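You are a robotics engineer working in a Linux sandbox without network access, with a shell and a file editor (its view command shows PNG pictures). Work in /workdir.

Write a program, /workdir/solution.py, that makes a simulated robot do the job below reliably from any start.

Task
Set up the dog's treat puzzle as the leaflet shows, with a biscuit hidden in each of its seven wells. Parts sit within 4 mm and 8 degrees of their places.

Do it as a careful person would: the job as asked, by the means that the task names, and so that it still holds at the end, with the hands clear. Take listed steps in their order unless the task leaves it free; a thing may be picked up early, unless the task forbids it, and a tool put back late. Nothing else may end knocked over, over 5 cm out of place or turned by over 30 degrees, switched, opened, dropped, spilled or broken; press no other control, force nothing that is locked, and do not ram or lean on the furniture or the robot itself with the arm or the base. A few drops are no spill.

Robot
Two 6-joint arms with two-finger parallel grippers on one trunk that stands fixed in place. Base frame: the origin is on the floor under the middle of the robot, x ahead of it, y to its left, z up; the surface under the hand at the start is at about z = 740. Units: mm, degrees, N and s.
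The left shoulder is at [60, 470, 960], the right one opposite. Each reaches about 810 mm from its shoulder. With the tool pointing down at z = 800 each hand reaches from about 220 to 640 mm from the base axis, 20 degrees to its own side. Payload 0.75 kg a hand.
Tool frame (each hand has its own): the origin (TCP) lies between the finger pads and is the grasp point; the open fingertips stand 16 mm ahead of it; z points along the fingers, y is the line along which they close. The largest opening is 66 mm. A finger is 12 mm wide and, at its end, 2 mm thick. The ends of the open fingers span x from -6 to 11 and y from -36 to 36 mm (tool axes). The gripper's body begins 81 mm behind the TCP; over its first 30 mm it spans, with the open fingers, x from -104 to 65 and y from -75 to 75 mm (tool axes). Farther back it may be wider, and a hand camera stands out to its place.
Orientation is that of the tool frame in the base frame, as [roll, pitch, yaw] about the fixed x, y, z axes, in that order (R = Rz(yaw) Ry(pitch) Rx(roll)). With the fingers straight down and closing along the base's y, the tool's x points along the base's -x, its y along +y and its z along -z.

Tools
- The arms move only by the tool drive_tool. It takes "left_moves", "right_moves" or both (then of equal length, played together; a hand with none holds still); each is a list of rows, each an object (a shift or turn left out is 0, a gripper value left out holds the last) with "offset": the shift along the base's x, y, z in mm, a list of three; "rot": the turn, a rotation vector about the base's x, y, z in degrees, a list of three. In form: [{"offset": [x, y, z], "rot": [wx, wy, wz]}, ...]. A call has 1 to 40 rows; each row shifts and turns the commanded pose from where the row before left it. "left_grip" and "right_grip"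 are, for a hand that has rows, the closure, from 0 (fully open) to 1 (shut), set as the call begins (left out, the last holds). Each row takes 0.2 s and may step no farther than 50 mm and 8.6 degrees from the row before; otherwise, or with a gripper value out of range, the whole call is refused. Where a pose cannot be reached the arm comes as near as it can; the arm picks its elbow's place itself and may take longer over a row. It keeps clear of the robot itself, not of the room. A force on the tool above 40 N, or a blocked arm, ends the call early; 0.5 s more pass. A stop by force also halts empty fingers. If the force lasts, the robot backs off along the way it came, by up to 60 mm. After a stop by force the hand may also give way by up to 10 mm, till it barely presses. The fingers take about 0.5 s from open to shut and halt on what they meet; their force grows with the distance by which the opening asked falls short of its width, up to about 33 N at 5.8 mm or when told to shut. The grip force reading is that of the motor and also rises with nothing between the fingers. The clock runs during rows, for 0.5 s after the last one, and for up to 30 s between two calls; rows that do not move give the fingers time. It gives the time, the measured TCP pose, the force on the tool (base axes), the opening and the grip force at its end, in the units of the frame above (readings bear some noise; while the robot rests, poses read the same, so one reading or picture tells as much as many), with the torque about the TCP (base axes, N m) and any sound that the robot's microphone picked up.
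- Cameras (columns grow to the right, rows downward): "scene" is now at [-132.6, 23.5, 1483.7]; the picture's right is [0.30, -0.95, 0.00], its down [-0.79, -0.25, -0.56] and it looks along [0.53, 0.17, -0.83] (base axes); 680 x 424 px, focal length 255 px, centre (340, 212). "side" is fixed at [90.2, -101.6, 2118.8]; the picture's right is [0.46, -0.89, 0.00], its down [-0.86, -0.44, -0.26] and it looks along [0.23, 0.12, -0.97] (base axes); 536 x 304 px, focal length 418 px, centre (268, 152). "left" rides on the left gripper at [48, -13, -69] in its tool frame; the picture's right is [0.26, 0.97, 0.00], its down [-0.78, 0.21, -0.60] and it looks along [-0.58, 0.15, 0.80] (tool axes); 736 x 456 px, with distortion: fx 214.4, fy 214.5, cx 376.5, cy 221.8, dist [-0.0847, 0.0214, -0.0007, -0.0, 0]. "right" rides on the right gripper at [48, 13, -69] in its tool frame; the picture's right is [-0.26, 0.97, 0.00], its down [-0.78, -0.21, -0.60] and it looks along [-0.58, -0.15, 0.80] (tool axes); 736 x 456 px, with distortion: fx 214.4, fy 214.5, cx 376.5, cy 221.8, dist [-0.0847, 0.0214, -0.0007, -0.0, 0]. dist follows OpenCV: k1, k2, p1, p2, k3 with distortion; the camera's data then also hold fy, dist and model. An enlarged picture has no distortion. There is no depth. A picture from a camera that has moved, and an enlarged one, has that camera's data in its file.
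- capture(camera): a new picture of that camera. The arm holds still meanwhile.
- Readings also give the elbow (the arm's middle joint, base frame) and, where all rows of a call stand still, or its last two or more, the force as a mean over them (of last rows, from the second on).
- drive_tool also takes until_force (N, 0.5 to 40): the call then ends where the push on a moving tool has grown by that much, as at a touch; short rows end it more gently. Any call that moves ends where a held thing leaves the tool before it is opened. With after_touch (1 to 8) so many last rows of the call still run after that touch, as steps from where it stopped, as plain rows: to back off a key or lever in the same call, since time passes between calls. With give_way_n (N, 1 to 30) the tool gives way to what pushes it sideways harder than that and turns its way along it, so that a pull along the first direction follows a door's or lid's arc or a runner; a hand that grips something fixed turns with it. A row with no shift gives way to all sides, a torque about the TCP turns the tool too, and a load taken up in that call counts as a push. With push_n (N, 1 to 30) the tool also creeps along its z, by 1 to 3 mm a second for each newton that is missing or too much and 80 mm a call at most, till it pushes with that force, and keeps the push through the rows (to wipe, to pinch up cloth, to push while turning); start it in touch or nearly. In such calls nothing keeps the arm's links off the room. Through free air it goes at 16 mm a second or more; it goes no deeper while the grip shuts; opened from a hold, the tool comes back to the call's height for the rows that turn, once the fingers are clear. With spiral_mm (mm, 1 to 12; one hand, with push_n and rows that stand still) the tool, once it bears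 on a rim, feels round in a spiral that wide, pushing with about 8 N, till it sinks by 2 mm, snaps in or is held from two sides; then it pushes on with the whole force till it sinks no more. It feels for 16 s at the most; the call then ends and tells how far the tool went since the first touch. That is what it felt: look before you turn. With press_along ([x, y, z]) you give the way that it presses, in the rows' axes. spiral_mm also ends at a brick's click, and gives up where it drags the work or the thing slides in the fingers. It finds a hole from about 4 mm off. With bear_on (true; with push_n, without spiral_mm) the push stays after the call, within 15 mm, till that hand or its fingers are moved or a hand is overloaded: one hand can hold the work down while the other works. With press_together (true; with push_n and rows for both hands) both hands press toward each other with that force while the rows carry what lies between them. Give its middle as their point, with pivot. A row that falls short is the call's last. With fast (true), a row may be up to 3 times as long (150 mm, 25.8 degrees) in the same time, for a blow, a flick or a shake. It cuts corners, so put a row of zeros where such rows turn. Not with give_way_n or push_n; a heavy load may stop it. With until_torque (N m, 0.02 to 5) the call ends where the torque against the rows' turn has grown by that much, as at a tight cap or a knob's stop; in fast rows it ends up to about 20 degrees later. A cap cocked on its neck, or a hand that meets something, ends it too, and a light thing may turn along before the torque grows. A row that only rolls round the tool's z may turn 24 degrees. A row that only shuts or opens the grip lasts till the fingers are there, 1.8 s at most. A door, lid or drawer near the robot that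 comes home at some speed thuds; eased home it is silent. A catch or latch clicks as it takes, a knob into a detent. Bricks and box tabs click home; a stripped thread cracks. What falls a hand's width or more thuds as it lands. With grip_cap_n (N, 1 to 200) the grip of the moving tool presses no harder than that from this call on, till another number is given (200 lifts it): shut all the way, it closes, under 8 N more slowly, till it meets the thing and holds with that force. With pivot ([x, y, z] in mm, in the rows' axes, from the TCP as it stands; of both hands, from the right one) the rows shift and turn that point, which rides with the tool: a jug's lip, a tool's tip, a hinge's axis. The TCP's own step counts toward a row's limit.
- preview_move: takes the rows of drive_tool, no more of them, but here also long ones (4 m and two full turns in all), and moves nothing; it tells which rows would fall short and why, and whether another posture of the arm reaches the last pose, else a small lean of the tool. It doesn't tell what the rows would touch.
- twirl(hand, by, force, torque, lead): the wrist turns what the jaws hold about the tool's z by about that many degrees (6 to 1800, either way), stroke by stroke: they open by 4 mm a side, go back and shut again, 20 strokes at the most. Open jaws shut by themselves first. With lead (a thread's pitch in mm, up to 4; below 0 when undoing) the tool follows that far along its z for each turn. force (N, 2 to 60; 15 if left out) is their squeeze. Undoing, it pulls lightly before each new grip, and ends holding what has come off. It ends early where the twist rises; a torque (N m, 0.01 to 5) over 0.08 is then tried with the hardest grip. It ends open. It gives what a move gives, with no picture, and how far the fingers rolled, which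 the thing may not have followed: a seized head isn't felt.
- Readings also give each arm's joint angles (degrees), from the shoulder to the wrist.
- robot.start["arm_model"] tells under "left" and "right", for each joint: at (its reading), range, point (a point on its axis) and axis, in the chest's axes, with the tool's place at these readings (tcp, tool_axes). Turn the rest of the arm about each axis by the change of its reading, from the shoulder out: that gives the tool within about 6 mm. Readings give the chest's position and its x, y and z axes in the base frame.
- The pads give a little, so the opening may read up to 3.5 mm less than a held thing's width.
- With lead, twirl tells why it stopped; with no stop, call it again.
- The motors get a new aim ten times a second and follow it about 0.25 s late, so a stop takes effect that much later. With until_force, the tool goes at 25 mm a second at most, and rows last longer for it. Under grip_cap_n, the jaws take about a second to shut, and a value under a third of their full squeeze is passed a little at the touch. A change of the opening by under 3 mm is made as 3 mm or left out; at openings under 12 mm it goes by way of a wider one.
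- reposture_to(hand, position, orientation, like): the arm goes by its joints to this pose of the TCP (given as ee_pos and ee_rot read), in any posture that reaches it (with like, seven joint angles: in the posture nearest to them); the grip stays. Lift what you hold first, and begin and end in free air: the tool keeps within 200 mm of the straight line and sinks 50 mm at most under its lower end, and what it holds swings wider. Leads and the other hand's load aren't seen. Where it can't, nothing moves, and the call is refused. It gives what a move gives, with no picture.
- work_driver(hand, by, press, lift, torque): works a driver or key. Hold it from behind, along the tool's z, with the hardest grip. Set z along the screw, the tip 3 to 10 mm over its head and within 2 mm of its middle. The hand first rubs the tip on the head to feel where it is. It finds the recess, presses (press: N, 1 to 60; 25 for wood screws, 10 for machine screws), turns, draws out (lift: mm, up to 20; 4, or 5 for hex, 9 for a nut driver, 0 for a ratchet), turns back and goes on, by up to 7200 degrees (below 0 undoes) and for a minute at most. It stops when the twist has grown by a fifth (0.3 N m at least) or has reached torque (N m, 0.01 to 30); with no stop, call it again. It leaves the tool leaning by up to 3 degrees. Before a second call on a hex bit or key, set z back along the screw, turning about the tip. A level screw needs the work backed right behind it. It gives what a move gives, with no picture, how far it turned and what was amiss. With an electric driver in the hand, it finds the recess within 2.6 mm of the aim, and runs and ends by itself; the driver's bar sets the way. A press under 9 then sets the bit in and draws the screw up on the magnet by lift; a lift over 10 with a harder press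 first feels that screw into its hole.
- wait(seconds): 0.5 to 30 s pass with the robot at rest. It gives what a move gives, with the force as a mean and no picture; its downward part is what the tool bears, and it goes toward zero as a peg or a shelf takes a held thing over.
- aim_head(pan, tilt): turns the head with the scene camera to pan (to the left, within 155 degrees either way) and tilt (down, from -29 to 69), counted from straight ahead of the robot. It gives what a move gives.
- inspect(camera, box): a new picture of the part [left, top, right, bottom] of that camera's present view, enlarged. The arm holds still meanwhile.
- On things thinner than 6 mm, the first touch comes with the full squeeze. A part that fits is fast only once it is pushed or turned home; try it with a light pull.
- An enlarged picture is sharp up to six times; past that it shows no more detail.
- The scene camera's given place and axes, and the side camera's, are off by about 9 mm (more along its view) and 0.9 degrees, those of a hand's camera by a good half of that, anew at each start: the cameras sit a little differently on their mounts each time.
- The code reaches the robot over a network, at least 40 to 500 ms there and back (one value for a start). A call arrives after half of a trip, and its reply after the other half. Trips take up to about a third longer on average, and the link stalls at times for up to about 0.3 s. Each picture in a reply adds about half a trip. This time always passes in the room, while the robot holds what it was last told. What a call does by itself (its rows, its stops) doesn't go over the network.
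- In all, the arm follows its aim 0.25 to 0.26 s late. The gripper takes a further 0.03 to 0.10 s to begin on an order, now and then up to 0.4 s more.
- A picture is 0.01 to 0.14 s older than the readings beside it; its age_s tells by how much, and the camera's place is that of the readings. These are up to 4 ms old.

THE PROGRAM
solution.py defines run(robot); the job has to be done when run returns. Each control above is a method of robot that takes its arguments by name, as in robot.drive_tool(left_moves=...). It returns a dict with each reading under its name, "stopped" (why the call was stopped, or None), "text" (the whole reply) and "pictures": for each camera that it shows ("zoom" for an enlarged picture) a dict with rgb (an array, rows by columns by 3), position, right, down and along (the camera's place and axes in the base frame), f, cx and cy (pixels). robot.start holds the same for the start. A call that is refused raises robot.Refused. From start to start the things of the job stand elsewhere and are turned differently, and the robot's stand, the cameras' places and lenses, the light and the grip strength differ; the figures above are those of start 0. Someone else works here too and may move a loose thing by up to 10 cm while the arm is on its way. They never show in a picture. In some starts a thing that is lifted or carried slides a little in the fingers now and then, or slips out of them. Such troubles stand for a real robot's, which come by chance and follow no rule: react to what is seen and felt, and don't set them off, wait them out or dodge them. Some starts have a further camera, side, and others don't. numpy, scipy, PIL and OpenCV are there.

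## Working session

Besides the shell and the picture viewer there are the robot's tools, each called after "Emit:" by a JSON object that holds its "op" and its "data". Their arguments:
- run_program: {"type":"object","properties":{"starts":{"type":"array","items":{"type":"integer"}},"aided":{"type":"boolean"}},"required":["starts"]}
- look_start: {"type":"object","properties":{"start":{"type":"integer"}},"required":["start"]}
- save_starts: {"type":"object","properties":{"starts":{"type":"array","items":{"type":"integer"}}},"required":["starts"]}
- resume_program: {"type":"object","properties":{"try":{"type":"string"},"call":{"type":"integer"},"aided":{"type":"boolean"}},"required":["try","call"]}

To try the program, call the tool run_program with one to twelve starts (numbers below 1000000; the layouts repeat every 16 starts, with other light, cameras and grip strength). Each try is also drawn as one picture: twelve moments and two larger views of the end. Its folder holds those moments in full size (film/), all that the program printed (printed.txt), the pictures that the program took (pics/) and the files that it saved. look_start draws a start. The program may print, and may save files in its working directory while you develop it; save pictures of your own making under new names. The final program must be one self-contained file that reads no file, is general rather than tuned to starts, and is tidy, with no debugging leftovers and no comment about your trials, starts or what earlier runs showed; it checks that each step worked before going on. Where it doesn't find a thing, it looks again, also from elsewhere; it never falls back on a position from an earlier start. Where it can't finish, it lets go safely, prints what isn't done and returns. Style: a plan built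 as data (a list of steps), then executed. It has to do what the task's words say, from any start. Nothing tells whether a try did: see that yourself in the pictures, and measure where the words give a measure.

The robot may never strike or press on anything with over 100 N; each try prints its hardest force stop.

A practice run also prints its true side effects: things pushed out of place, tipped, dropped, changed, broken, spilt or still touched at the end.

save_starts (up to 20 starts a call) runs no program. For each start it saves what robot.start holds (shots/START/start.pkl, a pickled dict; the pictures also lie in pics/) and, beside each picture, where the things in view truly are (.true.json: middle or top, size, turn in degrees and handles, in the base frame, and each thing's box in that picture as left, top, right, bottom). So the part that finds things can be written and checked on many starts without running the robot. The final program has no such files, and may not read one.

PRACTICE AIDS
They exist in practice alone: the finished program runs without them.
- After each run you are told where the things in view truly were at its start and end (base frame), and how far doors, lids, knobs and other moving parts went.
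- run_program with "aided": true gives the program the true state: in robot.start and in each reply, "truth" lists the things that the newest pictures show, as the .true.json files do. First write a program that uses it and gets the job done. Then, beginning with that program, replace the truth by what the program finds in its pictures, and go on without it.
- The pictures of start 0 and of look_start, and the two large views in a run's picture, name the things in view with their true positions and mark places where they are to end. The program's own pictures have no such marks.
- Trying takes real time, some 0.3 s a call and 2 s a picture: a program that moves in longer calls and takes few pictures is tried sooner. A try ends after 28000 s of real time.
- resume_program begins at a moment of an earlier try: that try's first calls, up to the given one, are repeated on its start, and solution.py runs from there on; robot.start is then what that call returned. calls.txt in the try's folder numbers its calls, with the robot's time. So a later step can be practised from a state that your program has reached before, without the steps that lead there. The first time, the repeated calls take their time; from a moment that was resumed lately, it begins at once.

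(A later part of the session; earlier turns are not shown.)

```bash
cd /workdir && cat src/70_job*
```

```text
# ---------------------------------------------------------------- the job


@dataclass
class Step:
    action: str     # the name of the Job's method that does it
    kind: str
    place: tuple    # on the board

    def __str__(self):
        return f"{self.action} the {KINDS[self.kind].title} to {self.place} on the board"

    @property
    def seat(self):
        return pose((*self.place, Board.WELL_FLOOR if self.kind == "biscuit" else Board.DECK))

    def holds(self, part):
        """Whether the part is in this step's seat, if only cocked."""
        if part.kind != self.kind or part.seat is None:
            return False
        return part.shape is COVER or norm(part.seat[:2, 3] - self.place) < 20

    def met_by(self, part):
        return self.holds(part) and lean_of(part.seat) < 1 and (self.action == "put" or part.seat[0, 3] < self.place[0] + 1.2)


def leaflet_plan():
    """Biscuits into all wells, the covers along the track, the bone behind them, the cups over the far wells."""
    steps = [Step("put", "biscuit", well) for well in sorted(Board.TRACK_WELLS + Board.RING_WELLS)]
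    for colour, x in (("blue", -81.0), ("red", -27.8), ("yellow", 25.2)):
        steps += [Step("put", colour, Board.ENTRY), Step("slide", colour, (x, Board.TRACK_Y))]
    steps.append(Step("put", "bone", Board.ENTRY))
    return steps + [Step("put", colour, well) for colour, well in zip(("green", "orange", "orange", "green"), Board.RING_WELLS)]


# For each shape: the height of its seat's rim, and what share of its play a mm or a degree takes in the board's axes.
SOCKETS = {BISCUIT: (Board.DECK, (0.5, 0.5, 0.2, 0.15, 0.15, 0.03)),
           CUP: (Board.RING, (0.6, 0.6, 0.2, 0.17, 0.17, 0.03)),
           COVER: (Board.WALL, (0.5, 0.9, 0.2, 0.25, 0.25, 0.5)),
           BONE: (Board.WALL, (0.55, 0.9, 0.2, 0.25, 0.25, 0.5))}
COCKED = [(lean, 0) for lean in (30, 50, 70, 88)]     # the ways in which a biscuit can lean in its well


def in_track(x):
    return pose(np.stack(np.broadcast_arrays(x, Board.TRACK_Y, Board.DECK), -1))


@dataclass
class Load:
    """A part in a hand."""

    arm: Arm
    part: Part
    grip: Grip
    held: np.ndarray    # the part's pose in the tool's axes
    origin: tuple       # the tool's pose when it took the part, and how high the part's bottom was

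    @property
    def gripped(self):
        return -5.5 < self.arm.gap - self.grip.width < 6

    @property
    def carried(self):
        self.part.pose = self.arm.tool @ self.held
        return self.part


class Job:
    PARKS = {side: pose((260, 520 * sign, 1020), tool_axes(0, 0)) for side, sign in (("left", 1), ("right", -1))}

    def __init__(self, robot, plan):
        self.robot, self.plan, self.rig = robot, plan, Rig(robot.start)
        self.scene = Scene(self.rig)
        self.arms = {side: Arm(robot, self.rig, side) for side in SHOULDERS}
        self.out = None     # the arm that is not parked
        self.uncalibrated = list(self.arms.values())
        self.load = None
        self.setbacks = (Setback, robot.Refused, ValueError, cv2.error)     # the last two: a picture that nothing fits

    @property
    def undone(self):
        return [step for step in self.plan if not any(step.met_by(part) for part in self.scene.parts)]

    # -- looking from the head

    def wide_view(self, pan=0, tilt=50):
        self.park()
        self.robot.aim_head(pan=pan, tilt=tilt)
        return self.scene.view("scene", self.robot.capture(camera="scene")["pictures"]["scene"])

    def zoom(self, wide, low, high):
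        """An enlarged view of that part of the table, within the head's wide view."""
        corners = wide.pixels(inv(self.rig.camera(wide)), slab(low[0], high[0], low[1], high[1], TABLE + 20))
        half = np.minimum((np.ptp(corners, axis=0) / wide.size).max(), 1) * wide.size / 2
        middle = np.clip((corners.min(0) + corners.max(0)) / 2, half, wide.size - half)
        reply = self.robot.inspect(camera="scene", box=np.r_[middle - half, middle + half].astype(int).tolist())
        return self.scene.view("scene", reply["pictures"]["zoom"])

    def find_board(self):
        """Gives an enlarged view of it."""
        known = [self.rig.x[Rig.BOARD].copy()] if "scene" in self.scene.casts else []
        for direction in ((0, 50), (25, 55), (-25, 55), (0, 38)):
            wide = self.wide_view(*direction)
            for place in known + list(self.scene.spot_board(wide)):
                view = self.zoom(wide, place[:2] - 190, place[:2] + 190)
                self.rig.suppose_board(*place)
                if self.scene.sight_board(view) is not None:
                    return view
        raise GivingUp("the board was not found")

    def survey(self, columns=3, rows=1, pan=0):
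        """Finds the loose parts anew, tile by tile."""
        wide = self.wide_view(pan)
        self.scene.sight_table(wide)
        xs, ys = np.linspace(self.scene.front, self.scene.front + 520, rows + 1), np.linspace(-690, 690, columns + 1)
        found = []
        for low, high in zip(itertools.product(xs[:-1], ys[:-1]), itertools.product(xs[1:], ys[1:])):
            found += self.scene.find(self.zoom(wide, low, high), np.subtract(low, 30), np.add(high, 30))
        self.scene.parts = self.scene.placed
        self.scene.add(found)

    def check_wells(self, view):
        """A biscuit may have fallen into a well unseen; it counts as cocked till a hand has looked."""
        for step in self.undone:
            if step.kind == "biscuit" and not any(map(step.holds, self.scene.parts)):
                mouth = apply(self.rig.board, circle(*step.place, Board.DECK - 1, 7)[:, :3])[None]
                if self.scene.onto(view, mouth, view.coloured(KINDS[step.kind].tints))[1].mean() > 0.6:
                    self.scene.parts.append(Part(step.kind, None, seat=step.seat @ pose(rotation=rot_y(30))))
        self.scene.follow_board()

    def review(self):
        """Looks whether what shows of the puzzle still sits in its place; what does not is loose again."""
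        view = self.find_board()
        for part in [part for part in self.scene.placed if part.shape is not BISCUIT]:
            seen = self.scene.track(view, part.kind, part.pose, spread((0.5, 0.5, 2), (2, 2, 0.5)), self.scene.without(part))
            if seen.score < 0.25 or norm(seen.centre - part.centre) > 4:
                part.seat = None

    # -- looking from a hand

    def look(self, arm):
        if self.load is not None:
            self.load.part.pose = arm.tool @ self.load.held
        view = self.scene.view(arm.side, self.robot.capture(camera=arm.side)["pictures"][arm.side], arm.gap)
        view.given = arm.read @ self.rig.mounts[arm.side]
        return view

    def board_in(self, view):
        board = self.scene.sight_board(view)
        if board is None:
            raise Setback("the board is not where it was")
        return board

    def calibrate(self, arm):
        """Learns the errors of an arm's readings from views of the board."""
        to_board = self.rig.board[:2, 3] - SHOULDERS[arm.side][:2]
        radial, sightings = np.arctan2(to_board[1], to_board[0]) / DEG, 0
        for turn, tilt, reach in ((0, 0, 550), (50, 0, 565), (-50, 0, 565), (0, 28, 640)):
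            place = SHOULDERS[arm.side][:2] + unit(to_board) * min(reach, norm(to_board) - 30)
            self.travel(arm, pose((*place, TABLE + 125), tool_axes(radial + turn, tilt)), FULL_GAP)
            view = self.look(arm)
            self.scene.sight_fingers(view, arm.gap)
            sightings += self.scene.sight_board(view) is not None
        if sightings < 2:
            raise Setback("the board is not where it was")

    def refind(self, view, part):
        """Looks for the part where it was and then farther round; its neighbours are noted anew too."""
        centre = part.centre[:2]
        for reach in (60, 150):
            if self.scene.update(self.scene.find(view, centre - reach, centre + reach), part):
                return
        self.scene.parts.remove(part)
        raise Setback(f"the {part} is not where it was")

    def confirm(self, view, part):
        """Takes a last look at a part between the open fingers. Tells whether it lies as it was thought to."""
        cov = spread((1, 1, 3 if part.shape.period else 0.01), (4, 4, 1.5))
        seen, *crosswise = (self.scene.track(view, part.kind, spun(part.pose, turn), cov, self.scene.without(part))
                            for turn in ((0, 90) if part.shape is COVER else (0,)))
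        if seen.score < 0.38 or any(other.score > seen.score for other in crosswise):
            return False
        part.pose = self.scene.grounded(view, seen)
        return True

    def sight_load(self, view, doubt):
        """Notes how the part sits in the hand; it may have slid there."""
        load, seen = self.load, None
        if not load.gripped:
            raise Setback(f"the {load.part} has left the hand")
        for lean, shift in ((1.5, doubt), (7, 3), (14, 7)):
            if seen is None or seen.score < 0.76:
                cov = spread((lean, lean, lean + doubt if load.part.shape.period else 0.01), shift, pose(inv(load.held)[:3, 3]))
                other = self.scene.track(view, load.part.kind, load.part.pose, cov)
                seen = other if seen is None or other.score > seen.score + 0.12 else seen
        if seen.score > 0.35:
            load.held, load.part.pose = inv(load.arm.tool) @ seen.pose, seen.pose
        return seen.score > 0.35

    def sight_seat(self, view, board, part, seat):
        """Notes whether the part lies flat in this seat, and where it is seen if it does not."""
        others, turn, along = self.scene.without(part), 2 if part.shape.period else 0.01, 3 if part.shape is COVER else 1.5
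        flat = self.scene.track(view, part.kind, board @ seat, spread((0.3, 0.3, turn), (along, 1, 2.5)), others)
        free = self.scene.track(view, part.kind, board @ seat, spread((6, 6, turn), (along + 2, 3, 3)), others)
        best = flat if flat.score > free.score - 0.12 else free
        lying, found = inv(board) @ flat.pose, inv(board) @ best.pose
        under_lips = part.shape is COVER and found[0, 3] < Board.LIP_END + 24
        seated = (best.score > (0.6 if part.shape is BISCUIT else 0.4)
                  and (np.abs(found - seat)[:3, 3] < (2.5 * along, 4, 4.8)).all()
                  and part.shape.half_width * np.sin(lean_of(found) * DEG) < (4.5 if under_lips else 2.3))
        part.seat = pose((*lying[:2, 3], seat[2, 3]), rot_z(yaw_of(lying))) if seated else None
        if part.shape is BISCUIT and not seated:
            best = self.scene.examine_tumbled(view, part.kind, (board @ seat)[:3, 3], others, COCKED, 2.5)
            if best.score > 0.42 and best.bottom < TABLE + Board.DECK - 8 and norm((best.centre - (board @ seat)[:3, 3])[:2]) < 6:
                part.seat = inv(board) @ best.pose
        if seated or best.score > 0.42:
            part.pose = board @ part.seat if seated else best.pose

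    def sight_if_seated(self, view, part):
        """A part that was taken for loose may sit in a seat of its kind already."""
        x, y = apply(inv(self.rig.board), part.centre)[:2]
        seats = [step.seat for step in self.undone if step.kind == part.kind]
        for seat in [in_track(np.clip(x, -82, 82))] if part.shape is COVER else seats:
            if norm(seat[:2, 3] - (x, y)) < 13:
                self.sight_seat(view, self.board_in(view), part, seat)
        return part.seat is not None

    # -- moving

    def note_failure(self):
        """The next attempt will shun the hand's present pose."""
        if self.out is not None:
            self.scene.failures.append(self.out.tool)

    def park(self):
        if self.out is not None:
            self.travel(self.out, self.PARKS[self.out.side])
        self.out = None

    def travel(self, arm, goal, gap=None):
        if self.out is not arm:
            self.park()
        self.out, points = arm, hand_points(round(max(arm.gap, gap or 0)))
        if self.load is None:
            arm.follow(*Planner(self.scene).way(arm.side, arm.tool, goal, points, 70), step=40, gap=gap)
        else:
            part = self.load.carried
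            points = np.vstack([points, apply(self.load.held, distinct(part.shape.points, 6, 99))])
            arm.follow(*Planner(self.scene, part).way(arm.side, arm.tool, goal, points, 0), step=28)

    def poise(self, part, points, gap):
        """The arm and the poses, all turned alike, that best bring the fingers' ends to these points by the part."""
        planner, choices = Planner(self.scene, part), []
        for (side, arm), tilt in itertools.product(self.arms.items(), TILTS):
            tools = pose(np.array(points)[:, None], tool_axes(AZIMUTHS, tilt)) @ pose(-Fingers.END)
            costs = np.max([planner.costs(side, at, gap) for at in tools], 0) + (tilt / 25) ** 2 + 2 * (arm is not self.out)
            choices.append((costs.min(), arm, tools[:, costs.argmin()]))
        cost, arm, tools = min(choices, key=lambda choice: choice[0])
        if cost > SAFE_COST:
            raise Setback(f"the {part} is out of reach")
        return arm, tools

    def look_down_on(self, part):
        arm, (tool,) = self.poise(part, [part.centre + 45 * UP], 45)
        self.travel(arm, tool, 45)
        return self.look(arm)

    # -- taking a part and leaving it

    @staticmethod
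    def above(part, tool, height):
        """The tool's pose raised till the fingers' ends are so high over the part."""
        return raised(tool, part.peak[2] + height - apply(tool, Fingers.END)[2])

    def tip_flat(self, part, seat):
        """Tips a biscuit that is cocked in its well, with a stroke of the shut fingers against its raised half."""
        view = self.look_down_on(part)
        board = self.board_in(view)
        self.sight_seat(view, board, part, seat)
        if part.seat is None or lean_of(part.seat) < 1:
            return
        face = part.pose[:3, 2] * np.sign(part.pose[2, 2])
        end = apply(board, (*seat[:2, 3], Board.DECK + 1)) - 8 * unit(face * (1, 1, 0))
        arm, (start, end) = self.poise(part, [end + 22 * face + 3 * UP, end], 4)
        self.travel(arm, self.above(part, start, 9), 4)
        arm.settle(self.above(part, start, 6), 1.5)
        arm.move(start)
        arm.move(end, step=3, free=False)
        arm.lift(35)
        self.note_failure()

    def take(self, part, leg, target):
        """Grips the part. Gives the leg that it is held for, or None if that has to be planned anew."""
        if leg.safe:
            hover = self.above(part, part.pose @ leg.grip.tool(leg.azimuth), max(55 - part.shape.height, 21))
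            self.travel(self.arms[leg.side], hover, leg.grip.wide)
        view, arm = self.look(self.out) if leg.safe else self.look_down_on(part), self.out
        if self.sight_if_seated(view, part):
            return None
        self.refind(view, part)
        if self.sight_if_seated(view, part):
            return None
        leg = Planner(self.scene, part).route(part, target)
        if not leg.safe:
            raise Setback(f"the {part} is out of reach")
        if leg.side != arm.side:
            return None
        grip, hold = leg.grip, leg.grip.tool(leg.azimuth)
        self.travel(arm, self.above(part, part.pose @ hold, 9), grip.wide)
        if not self.confirm(self.look(arm), part):
            return self.note_failure()
        arm.settle(self.above(part, part.pose @ hold, 6), 3)
        arm.move(part.pose @ hold)
        arm.settle(part.pose @ hold, 1.8, tries=3)
        arm.set_gap(0, grip_cap_n=grip.force)
        self.load = Load(arm, part, grip, inv(hold), (arm.tool, part.bottom))
        if not self.load.gripped:
            self.load = None
            arm.set_gap(grip.wide)
            return self.note_failure()
        return leg

    def let_go(self):
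        load, part = self.load, self.load.carried
        self.load = None
        load.arm.set_gap(load.grip.loose)
        load.arm.follow(line(load.arm.tool, self.above(part, load.arm.tool, 25)), step=12)

    def set_down(self, tool, floor):
        """Leaves the load with the tool about at this pose, as low as the part's bottom asks."""
        load, arm = self.load, self.load.arm

        def over(height):
            return raised(tool, floor + height - Part(load.part.kind, tool @ load.held).bottom)

        self.travel(arm, over(18))
        self.sight_load(self.look(arm), 2.0)
        arm.move(over(5))
        arm.move(over(-0.5), free=False)
        self.let_go()

    def fit(self, seat):
        """Lowers the load into its seat, again if it lands on the rim. Tells whether it went in."""
        load, arm, shape, board = self.load, self.load.arm, self.load.part.shape, self.rig.board
        (rim, shares), dipped = SOCKETS[shape], False

        def at(height):
            return raised(board @ seat, height - seat[2, 3]) @ inv(load.held)

        self.travel(arm, arm.swung(at(rim), Board.LIP + 12 - rim))
        for attempt in range(10):
            view = self.look(arm)
            board = self.board_in(view)
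            if not self.sight_load(view, 1.0 if attempt else 2.5):
                return False
            now = inv(board) @ load.part.pose
            depth = max(seat[2, 3], TABLE + Board.DECK - apply(at(0), hand_points(round(arm.gap)))[:, 2].min())
            highest_edge = now[2, 3] + shape.half_width * np.sin(lean_of(now) * DEG)
            if highest_edge < max(rim - 2, depth + 2.5) and norm((now - seat)[:2, 3] * shares[:2]) < 2.2:
                return True
            if depth > rim + 1 or not np.isfinite(strain(arm.side, at(rim))):
                return False
            # The last stretch is made by the shoulder alone, which is the surest joint; a miss along its swing counts little.
            entering = at(rim - 1.5)
            along_swing = np.eye(6)
            along_swing[:, 2] += np.eye(6)[2] - difference(arm.swung(entering, 1) @ load.held, entering @ load.held)
            care = np.diag(shares) @ np.kron(np.eye(2), board[:3, :3].T) @ along_swing
            hover = arm.swung(entering, 9.5 if shape.period else 7)
            if dipped and (now[2, 3] > rim - 1.5 or lean_of(now) > 4):
                arm.move(arm.swung(arm.tool, rim + 5 - now[2, 3]), load.held, care)
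                dipped = False
            if not dipped:
                far = arm.miss(hover, load.held, care) > 3.5
                arm.settle(hover, 1.0, load.held, care)
                if far:
                    continue
            arm.move(arm.swung(entering, depth - 0.5 - (rim - 1.5)), load.held, care, step=4, free=False)
            dipped = True
        return False

    # -- the steps

    def put(self, step):
        """Brings a part of the step's kind one leg nearer to its seat."""
        for part in filter(step.holds, self.scene.parts):
            return self.tip_flat(part, step.seat)
        for search in ((3, 1, 0), (5, 2, 0), (4, 2, 15), (4, 2, -15), None):
            parts = [part for part in self.scene.loose if part.kind == step.kind]
            if parts:
                break
            if search is None:
                raise GivingUp(f"no loose {KINDS[step.kind].title} was found")
            self.survey(*search)
            self.scene.fallen.add(step.kind)
        target = self.rig.board @ raised(step.seat, 11 if step.kind == "biscuit" else 0)
        leg, part = min(((Planner(self.scene, part).route(part, target), part) for part in parts),
                        key=lambda pair: (not self.scene.on_board(pair[1].centre), pair[0].cost))
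        leg = self.take(part, leg, target)
        if leg is None:
            return
        arm, seat = self.load.arm, spun(step.seat, yaw_of(inv(target) @ leg.target))
        if not leg.final:
            self.set_down(leg.target @ inv(self.load.held), Part(part.kind, leg.target).bottom)
        elif self.fit(seat):
            self.let_go()
            view = self.look(arm)
            self.sight_seat(view, self.board_in(view), part, seat)
        else:
            self.note_failure()
            self.set_down(*self.load.origin)

    def slide(self, step):
        """Pushes the cover's knob along the track with the inside of one finger, looking between the strokes."""
        part = next(part for part in self.scene.placed if part.kind == step.kind)
        gap, planner, choices = 30, Planner(self.scene, part), []
        stops = np.linspace(part.seat[0, 3], step.place[0], 9)
        for side, tilt, azimuth in itertools.product(SHOULDERS, TILTS, range(50, 131, 10)):
            hold = Grip(tilt, 15 + 0.06 * abs(tilt), 20, 0).tool(azimuth)
            costs = np.maximum.accumulate(planner.costs(side, self.rig.board @ in_track(stops) @ hold, gap))
            costs += (tilt / 25) ** 2 + ((azimuth - 90) / 35) ** 2 + np.r_[np.inf, np.linspace(9, 3, 7), 0]
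            choices.append((costs.min() + 0.3 * (self.arms[side] is not self.out), side, hold, azimuth, stops[costs.argmin()]))
        cost, side, hold, azimuth, stop = min(choices, key=lambda choice: choice[0])
        if not np.isfinite(cost):
            raise GivingUp("the track is out of reach")
        arm, touching = self.arms[side], pose((10 - gap / 2) * rot_z(azimuth - 90)[:, 0]) @ hold
        self.travel(arm, self.rig.board @ raised(in_track(stops[0]), 24) @ hold, gap)
        board = self.board_in(self.look(arm))
        arm.settle(board @ raised(in_track(stops[0]), 17) @ hold, 2.2)
        arm.move(board @ in_track(stops[0]) @ hold)
        x, extra = stops[0], 0.0
        while x > stop + 1 and extra < 6:
            goal = max(x - (20 if x > Board.LIP_END + 12 else 60), stop + 3 * (x > stop + 15))
            arm.move(board @ in_track(goal - extra) @ touching, free=False)
            view = self.look(arm)
            board = self.board_in(view)
            pushed = (inv(board) @ arm.tool @ inv(touching))[0, 3]
            self.sight_seat(view, board, part, spun(in_track(min(pushed, x)), yaw_of(part.seat)))
            if part.seat is None:
                break
            x, extra = part.seat[0, 3], extra + 1.5 * (part.seat[0, 3] > x - 1)
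        arm.move(board @ in_track(x) @ hold)
        arm.lift(35)

    # -- the whole

    def prepare(self):
        for side, arm in self.arms.items():
            self.scene.sight_fingers(self.scene.view(side, self.robot.start["pictures"][side]), arm.gap)
            arm.reposture(self.PARKS[side])

    def clear_hands(self):
        """Puts back what is held and takes the hand away."""
        arm, load = self.out, self.load
        if load is not None:
            self.scene.fallen.add(load.part.kind)
            with suppress(*self.setbacks):
                if load.gripped:
                    self.set_down(*load.origin)
            self.load = None
        if arm is not None:
            with suppress(Setback):
                arm.set_gap(min(arm.gap + 7, FULL_GAP))
            with suppress(Setback):
                arm.lift(max(TABLE + 110 - arm.tool[2, 3], 5))
                arm.set_gap(FULL_GAP)
                self.park()
            arm.reposture(self.PARKS[arm.side])
            self.out = None

    def take_stock(self):
        self.clear_hands()
        self.check_wells(self.find_board())
        self.survey()
        while self.uncalibrated:
            self.calibrate(self.uncalibrated[0])
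            self.uncalibrated.pop(0)

    def work(self, attempts_per_step=14):
        """Does the first step that is not done, again and again. After a setback everything is looked at anew."""
        attempts, in_doubt, reviewed = Counter(), True, False
        while self.undone or not reviewed or self.out is not None:
            task = str(self.undone[0]) if self.undone else "finish"
            attempts[task] += 1
            if attempts[task] == 1:
                self.scene.failures.clear()
            if attempts[task] > attempts_per_step:
                raise GivingUp(f"no way was found to {task}")
            try:
                if in_doubt:
                    self.take_stock()
                    in_doubt = False
                if self.undone:
                    getattr(self, self.undone[0].action)(self.undone[0])
                elif not reviewed:
                    self.review()
                    reviewed = True
                else:
                    self.park()
            except self.setbacks as setback:
                print(f"Setback: {setback}")
                self.note_failure()
                in_doubt = True


def run(robot):
    job = Job(robot, leaflet_plan())
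    try:
        job.prepare()
        job.work()
    except (GivingUp, *job.setbacks) as trouble:
        print(f"Stopped: {trouble}. Not done:", "; ".join(map(str, job.undone)) or "the last check")
        with suppress(*job.setbacks):
            job.clear_hands()
```

```bash
cd /workdir && cat src/60_planner.py src/47_arm.py src/40_kinematics.py
```

```text
# ---------------------------------------------------------------- choosing grips and ways

AZIMUTHS = np.arange(0, 360, 10)
SAFE_COST = 80
JOINT_LOW, JOINT_HIGH = np.array([-150, -60, 32, -100, 15, -130]), np.array([150, 70, 150, 100, 115, 130])


@dataclass(frozen=True)
class Grip:
    """One way to hold a shape, from any azimuth in its axes or only from those listed."""

    tilt: float
    height: float       # of the fingers' ends
    width: float
    force: float
    azimuths: tuple = ()
    beyond: float = 0.0     # how far the ends reach past the shape's axis
    penalty: float = 0.0

    @property
    def wide(self):
        return min(self.width + 17, FULL_GAP)

    @property
    def loose(self):
        return min(self.width + 7, FULL_GAP)

    def tool(self, azimuth):
        ends = rot_z(azimuth) @ [self.beyond, 0, self.height]
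        return pose(ends, tool_axes(azimuth, self.tilt)) @ pose(-Fingers.END)

    @property
    def costs(self):
        return np.where(np.isin(AZIMUTHS, self.azimuths or AZIMUTHS), self.penalty, np.inf)


TILTS = (-20, -10, 0, 5, 10, 15, 20, 25, 30, 35, 40, 45, 50)


def from_above(height, width, force, azimuths=(), reach=0.0, penalty=0.0, most=50):
    return [Grip(tilt, height + 0.06 * abs(tilt), width, force, azimuths, reach * tilt, penalty + (tilt / 25) ** 2)
            for tilt in TILTS if tilt <= most]


def from_all_round(height, width, force, azimuths=()):
    return [Grip(tilt, height - 3 * np.cos(tilt * DEG), width, force, azimuths, 3 * np.sin(tilt * DEG))
            for tilt in range(-175, 180, 10)]


GRIPS = {BISCUIT: from_above(7.5, 26, 6), CUP: from_above(26, 40, 8), COVER: from_above(13, 20, 20),
         BONE: from_above(18, 12, 20, (90, 270), 0.16, most=25) + from_above(17, 48, 20, (0, 180), penalty=2)}
RIGHTING_GRIPS = {BISCUIT: from_all_round(7.5, 26, 6), CUP: from_all_round(23, 40, 8),
                  COVER: from_all_round(2.3, 56, 15, (0, 180)) + from_all_round(2.3, 53, 15, (90, 270)),
                  BONE: from_all_round(7, 56, 15, (0, 180)) + from_all_round(7, 53, 15, (90, 270))}


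@lru_cache
def hand_points(gap):
    """Points all over the fingers, the camera and the front of the gripper's body, in the tool's axes."""
    points = []
    for solid in Fingers(gap).solids:
        ends = solid[np.array(list(itertools.combinations(range(len(solid)), 2)))]
        inner = np.vstack([solid, *np.linspace(ends[:, 0], ends[:, 1], 9)])
        points.append(distinct(inner, 5 if solid[:, 2].max() > 0 else 14, 60))
    body = np.mgrid[-116:70:9j, -80:80:8j, -77:-78:1j].reshape(3, -1).T
    side = np.mgrid[70:71:1j, -80:80:8j, -100:-160:3j].reshape(3, -1).T
    camera = np.mgrid[40:66:2j, -30:30:4j, -60:-61:1j].reshape(3, -1).T
    return np.vstack([*points, body, side, camera])


def strain(side, tools):
    """How awkward these poses are for the arm; infinite beyond its reach."""
    q = joints(side, tools)
    cost = 0.5 * (q[..., 5] / 80) ** 2 + 0.5 * (q[..., 3] / 50) ** 2
    cost += 1.5 * (np.clip(56 - q[..., 2], 0, None) / 16) ** 3 + (np.clip(35 - q[..., 4], 0, None) / 15) ** 2
    cost += (np.clip(q[..., 1] - 63, 0, None) / 4) ** 2
    return np.where(((q > JOINT_LOW) & (q < JOINT_HIGH)).all(-1), cost, np.inf)


@dataclass
class Leg:
    """A part's way in one hand."""

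    cost: float
    side: str = None
    grip: Grip = None
    azimuth: float = 0.0    # of the grip, in the part's axes
    target: np.ndarray = None
    final: bool = False

    @property
    def safe(self):
        return self.cost < SAFE_COST


class Planner:
    """A map of how high everything but one part stands, and the choices that follow from it."""

    MARGINS = ((1, 0, 8.0), (4, 2, 0.4), (10, 5, 0.12))     # sideways, upward, cost of each mm within them

    def __init__(self, scene, without=None):
        self.scene, self.places = scene, grid(*AREA, 2)
        local = apply(inv(scene.rig.board), at_height(self.places, TABLE))
        z = TABLE + np.maximum(MAT_HEIGHT * scene.mats, Board.height(local[..., 0], local[..., 1]))
        z[self.places[..., 0] < PLATFORM_FRONT] = PLATFORM_TOP
        self.bare = (np.abs(local[..., :2]) > Board.HALF).any(2) & (self.places[..., 0] > scene.front)
        for part in scene.without(without):
            for points in (apply(part.pose, solid) for solid in part.shape.solids):
                under = footprint(points, 2)
                z[under], self.bare[under] = np.maximum(z[under], points[:, 2].max()), False
        if len(scene.leaflet):
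            foot, slope, under = scene.leaflet[0], scene.leaflet[2] - scene.leaflet[0], footprint(scene.leaflet, 2)
            z[under] = TABLE + slope[2] * np.clip((self.places[under] - foot[:2]) @ slope[:2] / norm(slope[:2]) ** 2, 0, 1)
            self.bare[under] = False
        self.maps = [cv2.dilate(np.float32(z), cv2.getStructuringElement(cv2.MORPH_ELLIPSE, (aside | 1,) * 2)) + up
                     for aside, up, _ in self.MARGINS]

    def depths(self, tools, points):
        """For each margin and each pose: how far the points sink into things."""
        points = apply(tools, points)
        at = cells(points, 2)
        return np.array([(heights[at] - points[..., 2]).max(1) for heights in self.maps])

    def costs(self, side, tools, gap):
        cost = strain(side, tools)
        near = np.isfinite(cost)
        if near.any():
            cost[near] += np.array(self.MARGINS)[:, 2] @ np.clip(self.depths(tools[near], hand_points(gap)), 0, 15)
        for failed in self.scene.failures:
            cost += 4 * np.exp(-np.square(difference(tools, failed) / (60, 60, 200, 35, 35, 35)).sum(1))
        return cost

    def table(self, side, shape, T, taking):
        """The cost of each grip and azimuth for taking or leaving a part at this pose."""
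        return np.array([self.costs(side, T @ grip.tool(AZIMUTHS), grip.wide if taking else grip.loose) for grip in GRIPS[shape]])

    def spots(self, part, near=None):
        """Flat free places near that point, or else within both arms' reach, with the cost of being cramped there."""
        edge = grown(self.scene.mats, 3) & ~grown(self.scene.mats, -3)
        room = 2 * cv2.distanceTransform(np.uint8(self.bare & ~edge), cv2.DIST_L2, 5) - part.shape.radius
        cramped = (np.clip(22 - room, 0, None) / 10) ** 2
        far = np.max([np.linalg.norm(self.places - shoulder[:2], axis=2) for shoulder in SHOULDERS.values()], 0)
        remote = (np.clip(far - 570, 0, None) if near is None else np.linalg.norm(self.places - near[:2], axis=2)) / 40
        ranked = self.places[room > 2][np.argsort((cramped + remote)[room > 2])[:20000]]
        return [(cramped[cells(place, 2)], pose(at_height(place, self.scene.floor(part.shape, place))))
                for place in distinct(ranked, 24, 12)]

    def route(self, part, target):
        """The first leg of the part's best way to the target: straight there, or to where it can be taken anew."""
        if lean_of(part.pose) > 33:
            return self.righting(part)
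        shape, count = part.shape, len(AZIMUTHS)
        own = np.array([grip.costs for grip in GRIPS[shape]])
        every = np.arange(count)
        alike = every[::shape.period * count // 360 or 1]

        def turns(table, steps):
            return np.array([np.roll(table, -k, 1) for k in steps])

        def leg(side, costs, steps, place, final):
            k, row, column = np.unravel_index(costs.argmin(), costs.shape)
            return Leg(costs.min(), side, GRIPS[shape][row], AZIMUTHS[column], spun(place, AZIMUTHS[steps[k]]), final)

        take = {side: own + self.table(side, shape, part.pose, True) for side in SHOULDERS}
        leave = {side: turns(self.table(side, shape, target, False), alike) for side in SHOULDERS}
        legs = [leg(side, take[side] + leave[side], alike, target, True) for side in SHOULDERS]
        nearer = part.centre + 60 * unit(min((shoulder - part.centre for shoulder in SHOULDERS.values()), key=norm))
        for near, good_enough in ((None, 2.5), (nearer, 14)):
            for cramped, spot in self.spots(part, near) if min(leg.cost for leg in legs) > good_enough else ():
                there = {side: turns(self.table(side, shape, spot, True), every) for side in SHOULDERS}
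                onward = np.min([(there[side] + own + leave[side].min(0)).min((1, 2)) for side in SHOULDERS], 0)
                extra = cramped + 2 + np.minimum(onward, 20)
                legs += [leg(side, take[side] + there[side] + extra[:, None, None], every, spot, False) for side in SHOULDERS]
        return min(legs, key=lambda leg: leg.cost)

    def righting(self, part):
        """A leg that leaves a tumbled part nearly upright, or else turned partway, or else only easier to get at."""
        shape, lean, legs = part.shape, lean_of(part.pose), []
        for side, shoulder in SHOULDERS.items():
            outward = unit((part.centre - shoulder) * (1, 1, 0))
            # A hand tilts inward best near its shoulder and outward best far from it; a part left lying is turned to suit.
            spots = [(*spot, facing * outward) for reach, facing in ((400, -1), (600, 1))
                     for spot in self.spots(part, shoulder + reach * outward)[:2]]
            for grip in RIGHTING_GRIPS[shape]:
                tools = part.pose @ grip.tool(AZIMUTHS)
                take = grip.costs + self.costs(side, tools, grip.wide) + (tools[:, 2, 1] / 0.12) ** 2
                azimuth = AZIMUTHS[take.argmin()]
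                leans = {left: (4 * left / shape.tipping) ** 2 for left in range(0, int(0.85 * shape.tipping), 5)}
                leans.update({rest: 22 for rest, towards in shape.rests
                              if rest < lean - 35 and (not shape.period or towards == azimuth % shape.period)})
                leans[lean] = 34
                for left, sign, (cramped, spot, facing) in itertools.product(leans, (-1, 1), spots):
                    if take.min() < 60 and abs(wrap(grip.tilt - sign * left)) <= 55:
                        targets = laid(shape, spot[:3, 3], rot_z(AZIMUTHS) @ rot_y(sign * left) @ rot_z(-azimuth))
                        costs = take.min() + self.costs(side, targets @ grip.tool(azimuth), grip.loose) + cramped + leans[left]
                        costs += 3 * (left > shape.tipping) * targets[:, :3, 2] @ facing
                        legs.append(Leg(costs.min(), side, grip, azimuth, targets[costs.argmin()], False))
        return min(legs, key=lambda leg: leg.cost, default=Leg(np.inf))

    def way(self, side, start, goal, points, least):
        """Up, across and down: stretches of poses that keep the points clear of everything, and so high on a long way."""
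        ends = joints(side, np.array([start, goal]))
        share = np.linspace(0, 1, int(np.abs(ends[1] - ends[0]).max()) + 3)
        level = forward(side, ends[0] + share[:, None] * (ends[1] - ends[0]))
        level[:, 2, 3] = start[2, 3] + share * (goal[2, 3] - start[2, 3])
        inward = unit((SHOULDERS[side] - level[:, :3, 3]) * (1, 1, 0)) * np.sin(np.pi * share)[:, None]
        least = TABLE + least * (norm((goal - start)[:2, 3]) > 60) - (points @ level[:, 2, :3].T).min()
        ways = []
        for bend in (0, 60, 120):
            across = pose(bend * inward) @ level
            height = max((across[:, 2, 3] + self.depths(across, points)[-1]).max() + 10, least)
            across[:, 2, 3] = np.maximum(across[:, 2, 3], height)
            ways.append((height + 0.5 * bend, across))
        across = min(ways, key=lambda way: way[0])[1]
        return line(start, across[0]), across, line(across[-1], goal)


class Setback(Exception):
    """Things are not as expected, so they have to be looked at anew."""


class GivingUp(Exception):
    """The job cannot be finished."""


class Arm:
    """One arm. Its joints stay behind their aim by their sag and their friction, so the aim leads by as much."""

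    SCATTER = np.array([0.04, 0.15, 0.25, 0.2, 0.25, 0.15])     # degrees by which a joint misses a short move
    CARE = np.diag([1, 1, 0.6, 0.3, 0.3, 0.2])                  # how much a mm or a degree of a miss counts
    ENDS = pose(Fingers.END)

    def __init__(self, robot, rig, side):
        self.robot, self.rig, self.side = robot, rig, side
        self.note(robot.start)
        self.aim = self.q
        self.way = np.zeros(6)          # the way each joint last turned
        self.trim = np.zeros((2, 6))    # learnt extra lead, for either way

    def note(self, reply):
        self.read, self.gap = read_pose(reply, self.side), reply[self.side + "_finger_gap"]

    @property
    def q(self):
        return joints(self.side, self.read)

    @property
    def tool(self):
        return self.rig.tool(self.side, self.read)

    def reading(self, T):
        """What the joints read when the tool truly is there."""
        return joints(self.side, T) - self.rig.x[Rig.JOINTS[self.side]]

    def swung(self, T, rise):
        """Where the shoulder alone takes the tool from T when it lifts it by so much."""
        lever = norm((T[:3, 3] - SHOULDERS[self.side])[:2])
        return forward(self.side, joints(self.side, T) - [0, rise / lever / DEG, 0, 0, 0, 0])

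    def lead(self, q, way):
        lever = norm((wrist_of(forward(self.side, q)) - SHOULDERS[self.side])[:2])
        sag = np.array([0, -1.8 * lever / 550, -0.2, 0, 0, 0])
        friction = np.array([0.17, 0.22 + lever / 500, 0.36, 0.13, 0.22, 0.15])
        return sag + friction * way + np.where(way > 0, *self.trim)

    def reposture(self, T):
        """Goes to a pose in free air in such a way that the aim is known afterwards."""
        angles = Rotation.from_matrix(T[:3, :3]).as_euler("xyz", degrees=True)
        like = np.insert(joints(self.side, T), 2, 0)
        self.note(self.robot.reposture_to(hand=self.side, position=T[:3, 3].tolist(), orientation=angles.tolist(),
                                          like=like.tolist()))
        self.aim, self.way, self.trim = joints(self.side, T), np.zeros(6), np.zeros((2, 6))

    def send(self, aims, gap=None, **options):
        """Takes the aim through these joint angles."""
        poses, rows = forward(self.side, np.array([self.aim, *aims])), []
        for d in difference(poses[1:], poses[:-1]):
            count = int(max(norm(d[:3]) / 45, norm(d[3:]) / 8)) + 1
            rows += count * [{"offset": (d[:3] / count).tolist(), "rot": (d[3:] / count).tolist()}]
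        if gap is not None:
            options[self.side + "_grip"] = float(np.clip(1 - gap / FULL_GAP, 0, 1))
        for first in range(0, len(rows), 40):
            reply = self.robot.drive_tool(**{self.side + "_moves": rows[first:first + 40]}, **options)
            self.note(reply)
            if reply["stopped"] or "out of reach" in reply["text"]:
                self.aim = self.q + self.lead(self.q, self.way)
                raise Setback(reply["stopped"] or "the arm fell short")
        self.aim = aims[-1]

    def drive(self, stretches, step, free=True, **options):
        """Takes the joints' readings along each stretch in turn. A free arm learns from where it ends."""
        at, aims, turned_at_all = self.q, [self.aim], np.zeros(6, bool)
        for stretch in stretches:
            poses = forward(self.side, stretch)
            d = difference(poses[1:], poses[:-1])
            shifts, turns = np.linalg.norm(d[:, :3], axis=1), np.linalg.norm(d[:, 3:], axis=1)
            effort = np.r_[0, np.cumsum(np.maximum(shifts / step, turns / 5))]
            eased = (1 - np.cos(np.linspace(0, np.pi, int(1.3 * effort[-1]) + 2)[1:])) / 2 * effort[-1]
            for k, q in enumerate(np.array([np.interp(eased, effort, angles) for angles in stretch.T]).T):
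                turning = np.abs(q - at) > 0.02
                self.way = np.where(turning, np.sign(q - at), self.way)
                for goal in (at, q) if k == 0 else (q,):
                    aims.append(np.where(turning, goal + self.lead(goal, self.way), aims[-1]))
                at, turned_at_all = np.where(turning, q, at), turned_at_all | turning
        self.send(aims[1:] + 3 * aims[-1:], **options)
        if free:
            short = np.clip(at - self.q, -0.8, 0.8) * turned_at_all
            lesson = 0.6 * short - 0.3 * np.clip(short, -self.SCATTER, self.SCATTER)
            self.trim = np.clip(self.trim + lesson * np.where([self.way > 0, self.way < 0], 1, 0.5), -2.5, 2.5)

    def follow(self, *stretches, step=30.0, **options):
        self.drive([self.reading(poses) for poses in stretches], step, **options)

    def lift(self, height):
        self.follow(line(self.tool, raised(self.tool, height)), step=12)

    def move(self, goal, at=ENDS, care=CARE, step=8.0, free=True):
        """A short straight move. Joints that would add more error at the given frame than they take away stay still."""
        path = self.reading(line(self.tool, goal))
        change = path[-1] - path[0]
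        J = care @ difference(forward(self.side, path[-1] + 0.01 * np.eye(6)) @ at, forward(self.side, path[-1]) @ at).T / 0.01
        choices = []
        for used in np.array(list(itertools.product((0, 1), repeat=6)))[1:]:
            A = J * used
            x = np.linalg.solve(A.T @ A + 0.01 * np.eye(6), A.T @ J @ change + 0.01 * used * change)
            choices.append((norm(J @ (x - change)) ** 2 + norm(A * self.SCATTER) ** 2, x, used))
        _, x, used = min(choices, key=lambda choice: choice[0])
        self.drive([path[0] + used * (path - path[0] + np.linspace(0, x - change, len(path)))], step, free)

    def miss(self, goal, at=ENDS, care=CARE):
        return norm(care @ difference(goal @ at, self.tool @ at))

    def settle(self, goal, within, at=ENDS, care=CARE, tries=4):
        """Moves, again if need be, till the given frame is within so many mm of where the goal has it."""
        for _ in range(tries):
            if self.miss(goal, at, care) < within:
                break
            self.move(goal, at, care)

    def set_gap(self, gap, **options):
        self.send([self.aim] * 3, gap, **options)


# ---------------------------------------------------------------- the arms

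SHOULDERS = {"left": np.array([60.0, 470, 960]), "right": np.array([60.0, -470, 960])}
UPPER_ARM, UPPER_ARM_BEND, FOREARM, HAND_LENGTH = 305.9, 11.31, 300.0, 199.8
FULL_GAP = 66.0
PLATFORM_FRONT, PLATFORM_TOP = 172.0, 830.0     # of the plate that bears the arms


def tool_axes(azimuth, tilt):
    """Fingers down, their tips then swung out by the tilt towards the azimuth; camera underneath."""
    return rot_z(azimuth) @ rot_y(180 - tilt)


def forward(side, q):
    q = np.transpose(q)
    R = rot_z(q[0])
    p = SHOULDERS[side] + (R @ rot_y(q[1] + UPPER_ARM_BEND))[..., 2] * UPPER_ARM
    R = R @ rot_y(q[1] + q[2])
    p = p + R[..., 2] * FOREARM
    R = R @ rot_z(q[3]) @ rot_y(q[4]) @ rot_z(q[5])
    return pose(p + R[..., 2] * HAND_LENGTH, R)


def wrist_of(T):
    return T[..., :3, 3] - T[..., :3, 2] * HAND_LENGTH


def joints(side, T):
    """Joint angles with the elbow up; beyond reach, those of the straight arm."""
    x, y, z = (wrist_of(T) - SHOULDERS[side]).T
    waist = np.arctan2(y, x) / DEG
    elbow = np.arccos(np.clip((x * x + y * y + z * z - UPPER_ARM ** 2 - FOREARM ** 2) / (2 * UPPER_ARM * FOREARM), -1, 1))
    shoulder = np.arctan2(np.hypot(x, y), z) - np.arctan2(FOREARM * np.sin(elbow), UPPER_ARM + FOREARM * np.cos(elbow))
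    M = rot_y(-(shoulder + elbow) / DEG) @ rot_z(-waist) @ T[..., :3, :3]
    return np.stack([waist, shoulder / DEG - UPPER_ARM_BEND, elbow / DEG + UPPER_ARM_BEND,
                     np.arctan2(M[..., 1, 2], M[..., 0, 2]) / DEG, np.arccos(np.clip(M[..., 2, 2], -1, 1)) / DEG,
                     np.arctan2(M[..., 2, 1], -M[..., 2, 0]) / DEG], -1)


def difference(goal, now):
    """Shift (mm) and turn (degrees) from one pose to another, in base axes."""
    turn = Rotation.from_matrix(goal[..., :3, :3] @ np.swapaxes(now[..., :3, :3], -1, -2))
    return np.concatenate([goal[..., :3, 3] - now[..., :3, 3], turn.as_rotvec(degrees=True)], -1)


def line(A, B):
    """Poses on the straight way from A to B."""
    d = np.linspace(0, 1, 12)[:, None] * difference(B, A)
    return pose(A[:3, 3] + d[:, :3], Rotation.from_rotvec(d[:, 3:], degrees=True).as_matrix() @ A[:3, :3])


def read_pose(reply, side):
    return pose(reply[side + "_ee_pos"], Rotation.from_euler("xyz", reply[side + "_ee_rot"], degrees=True).as_matrix())
```

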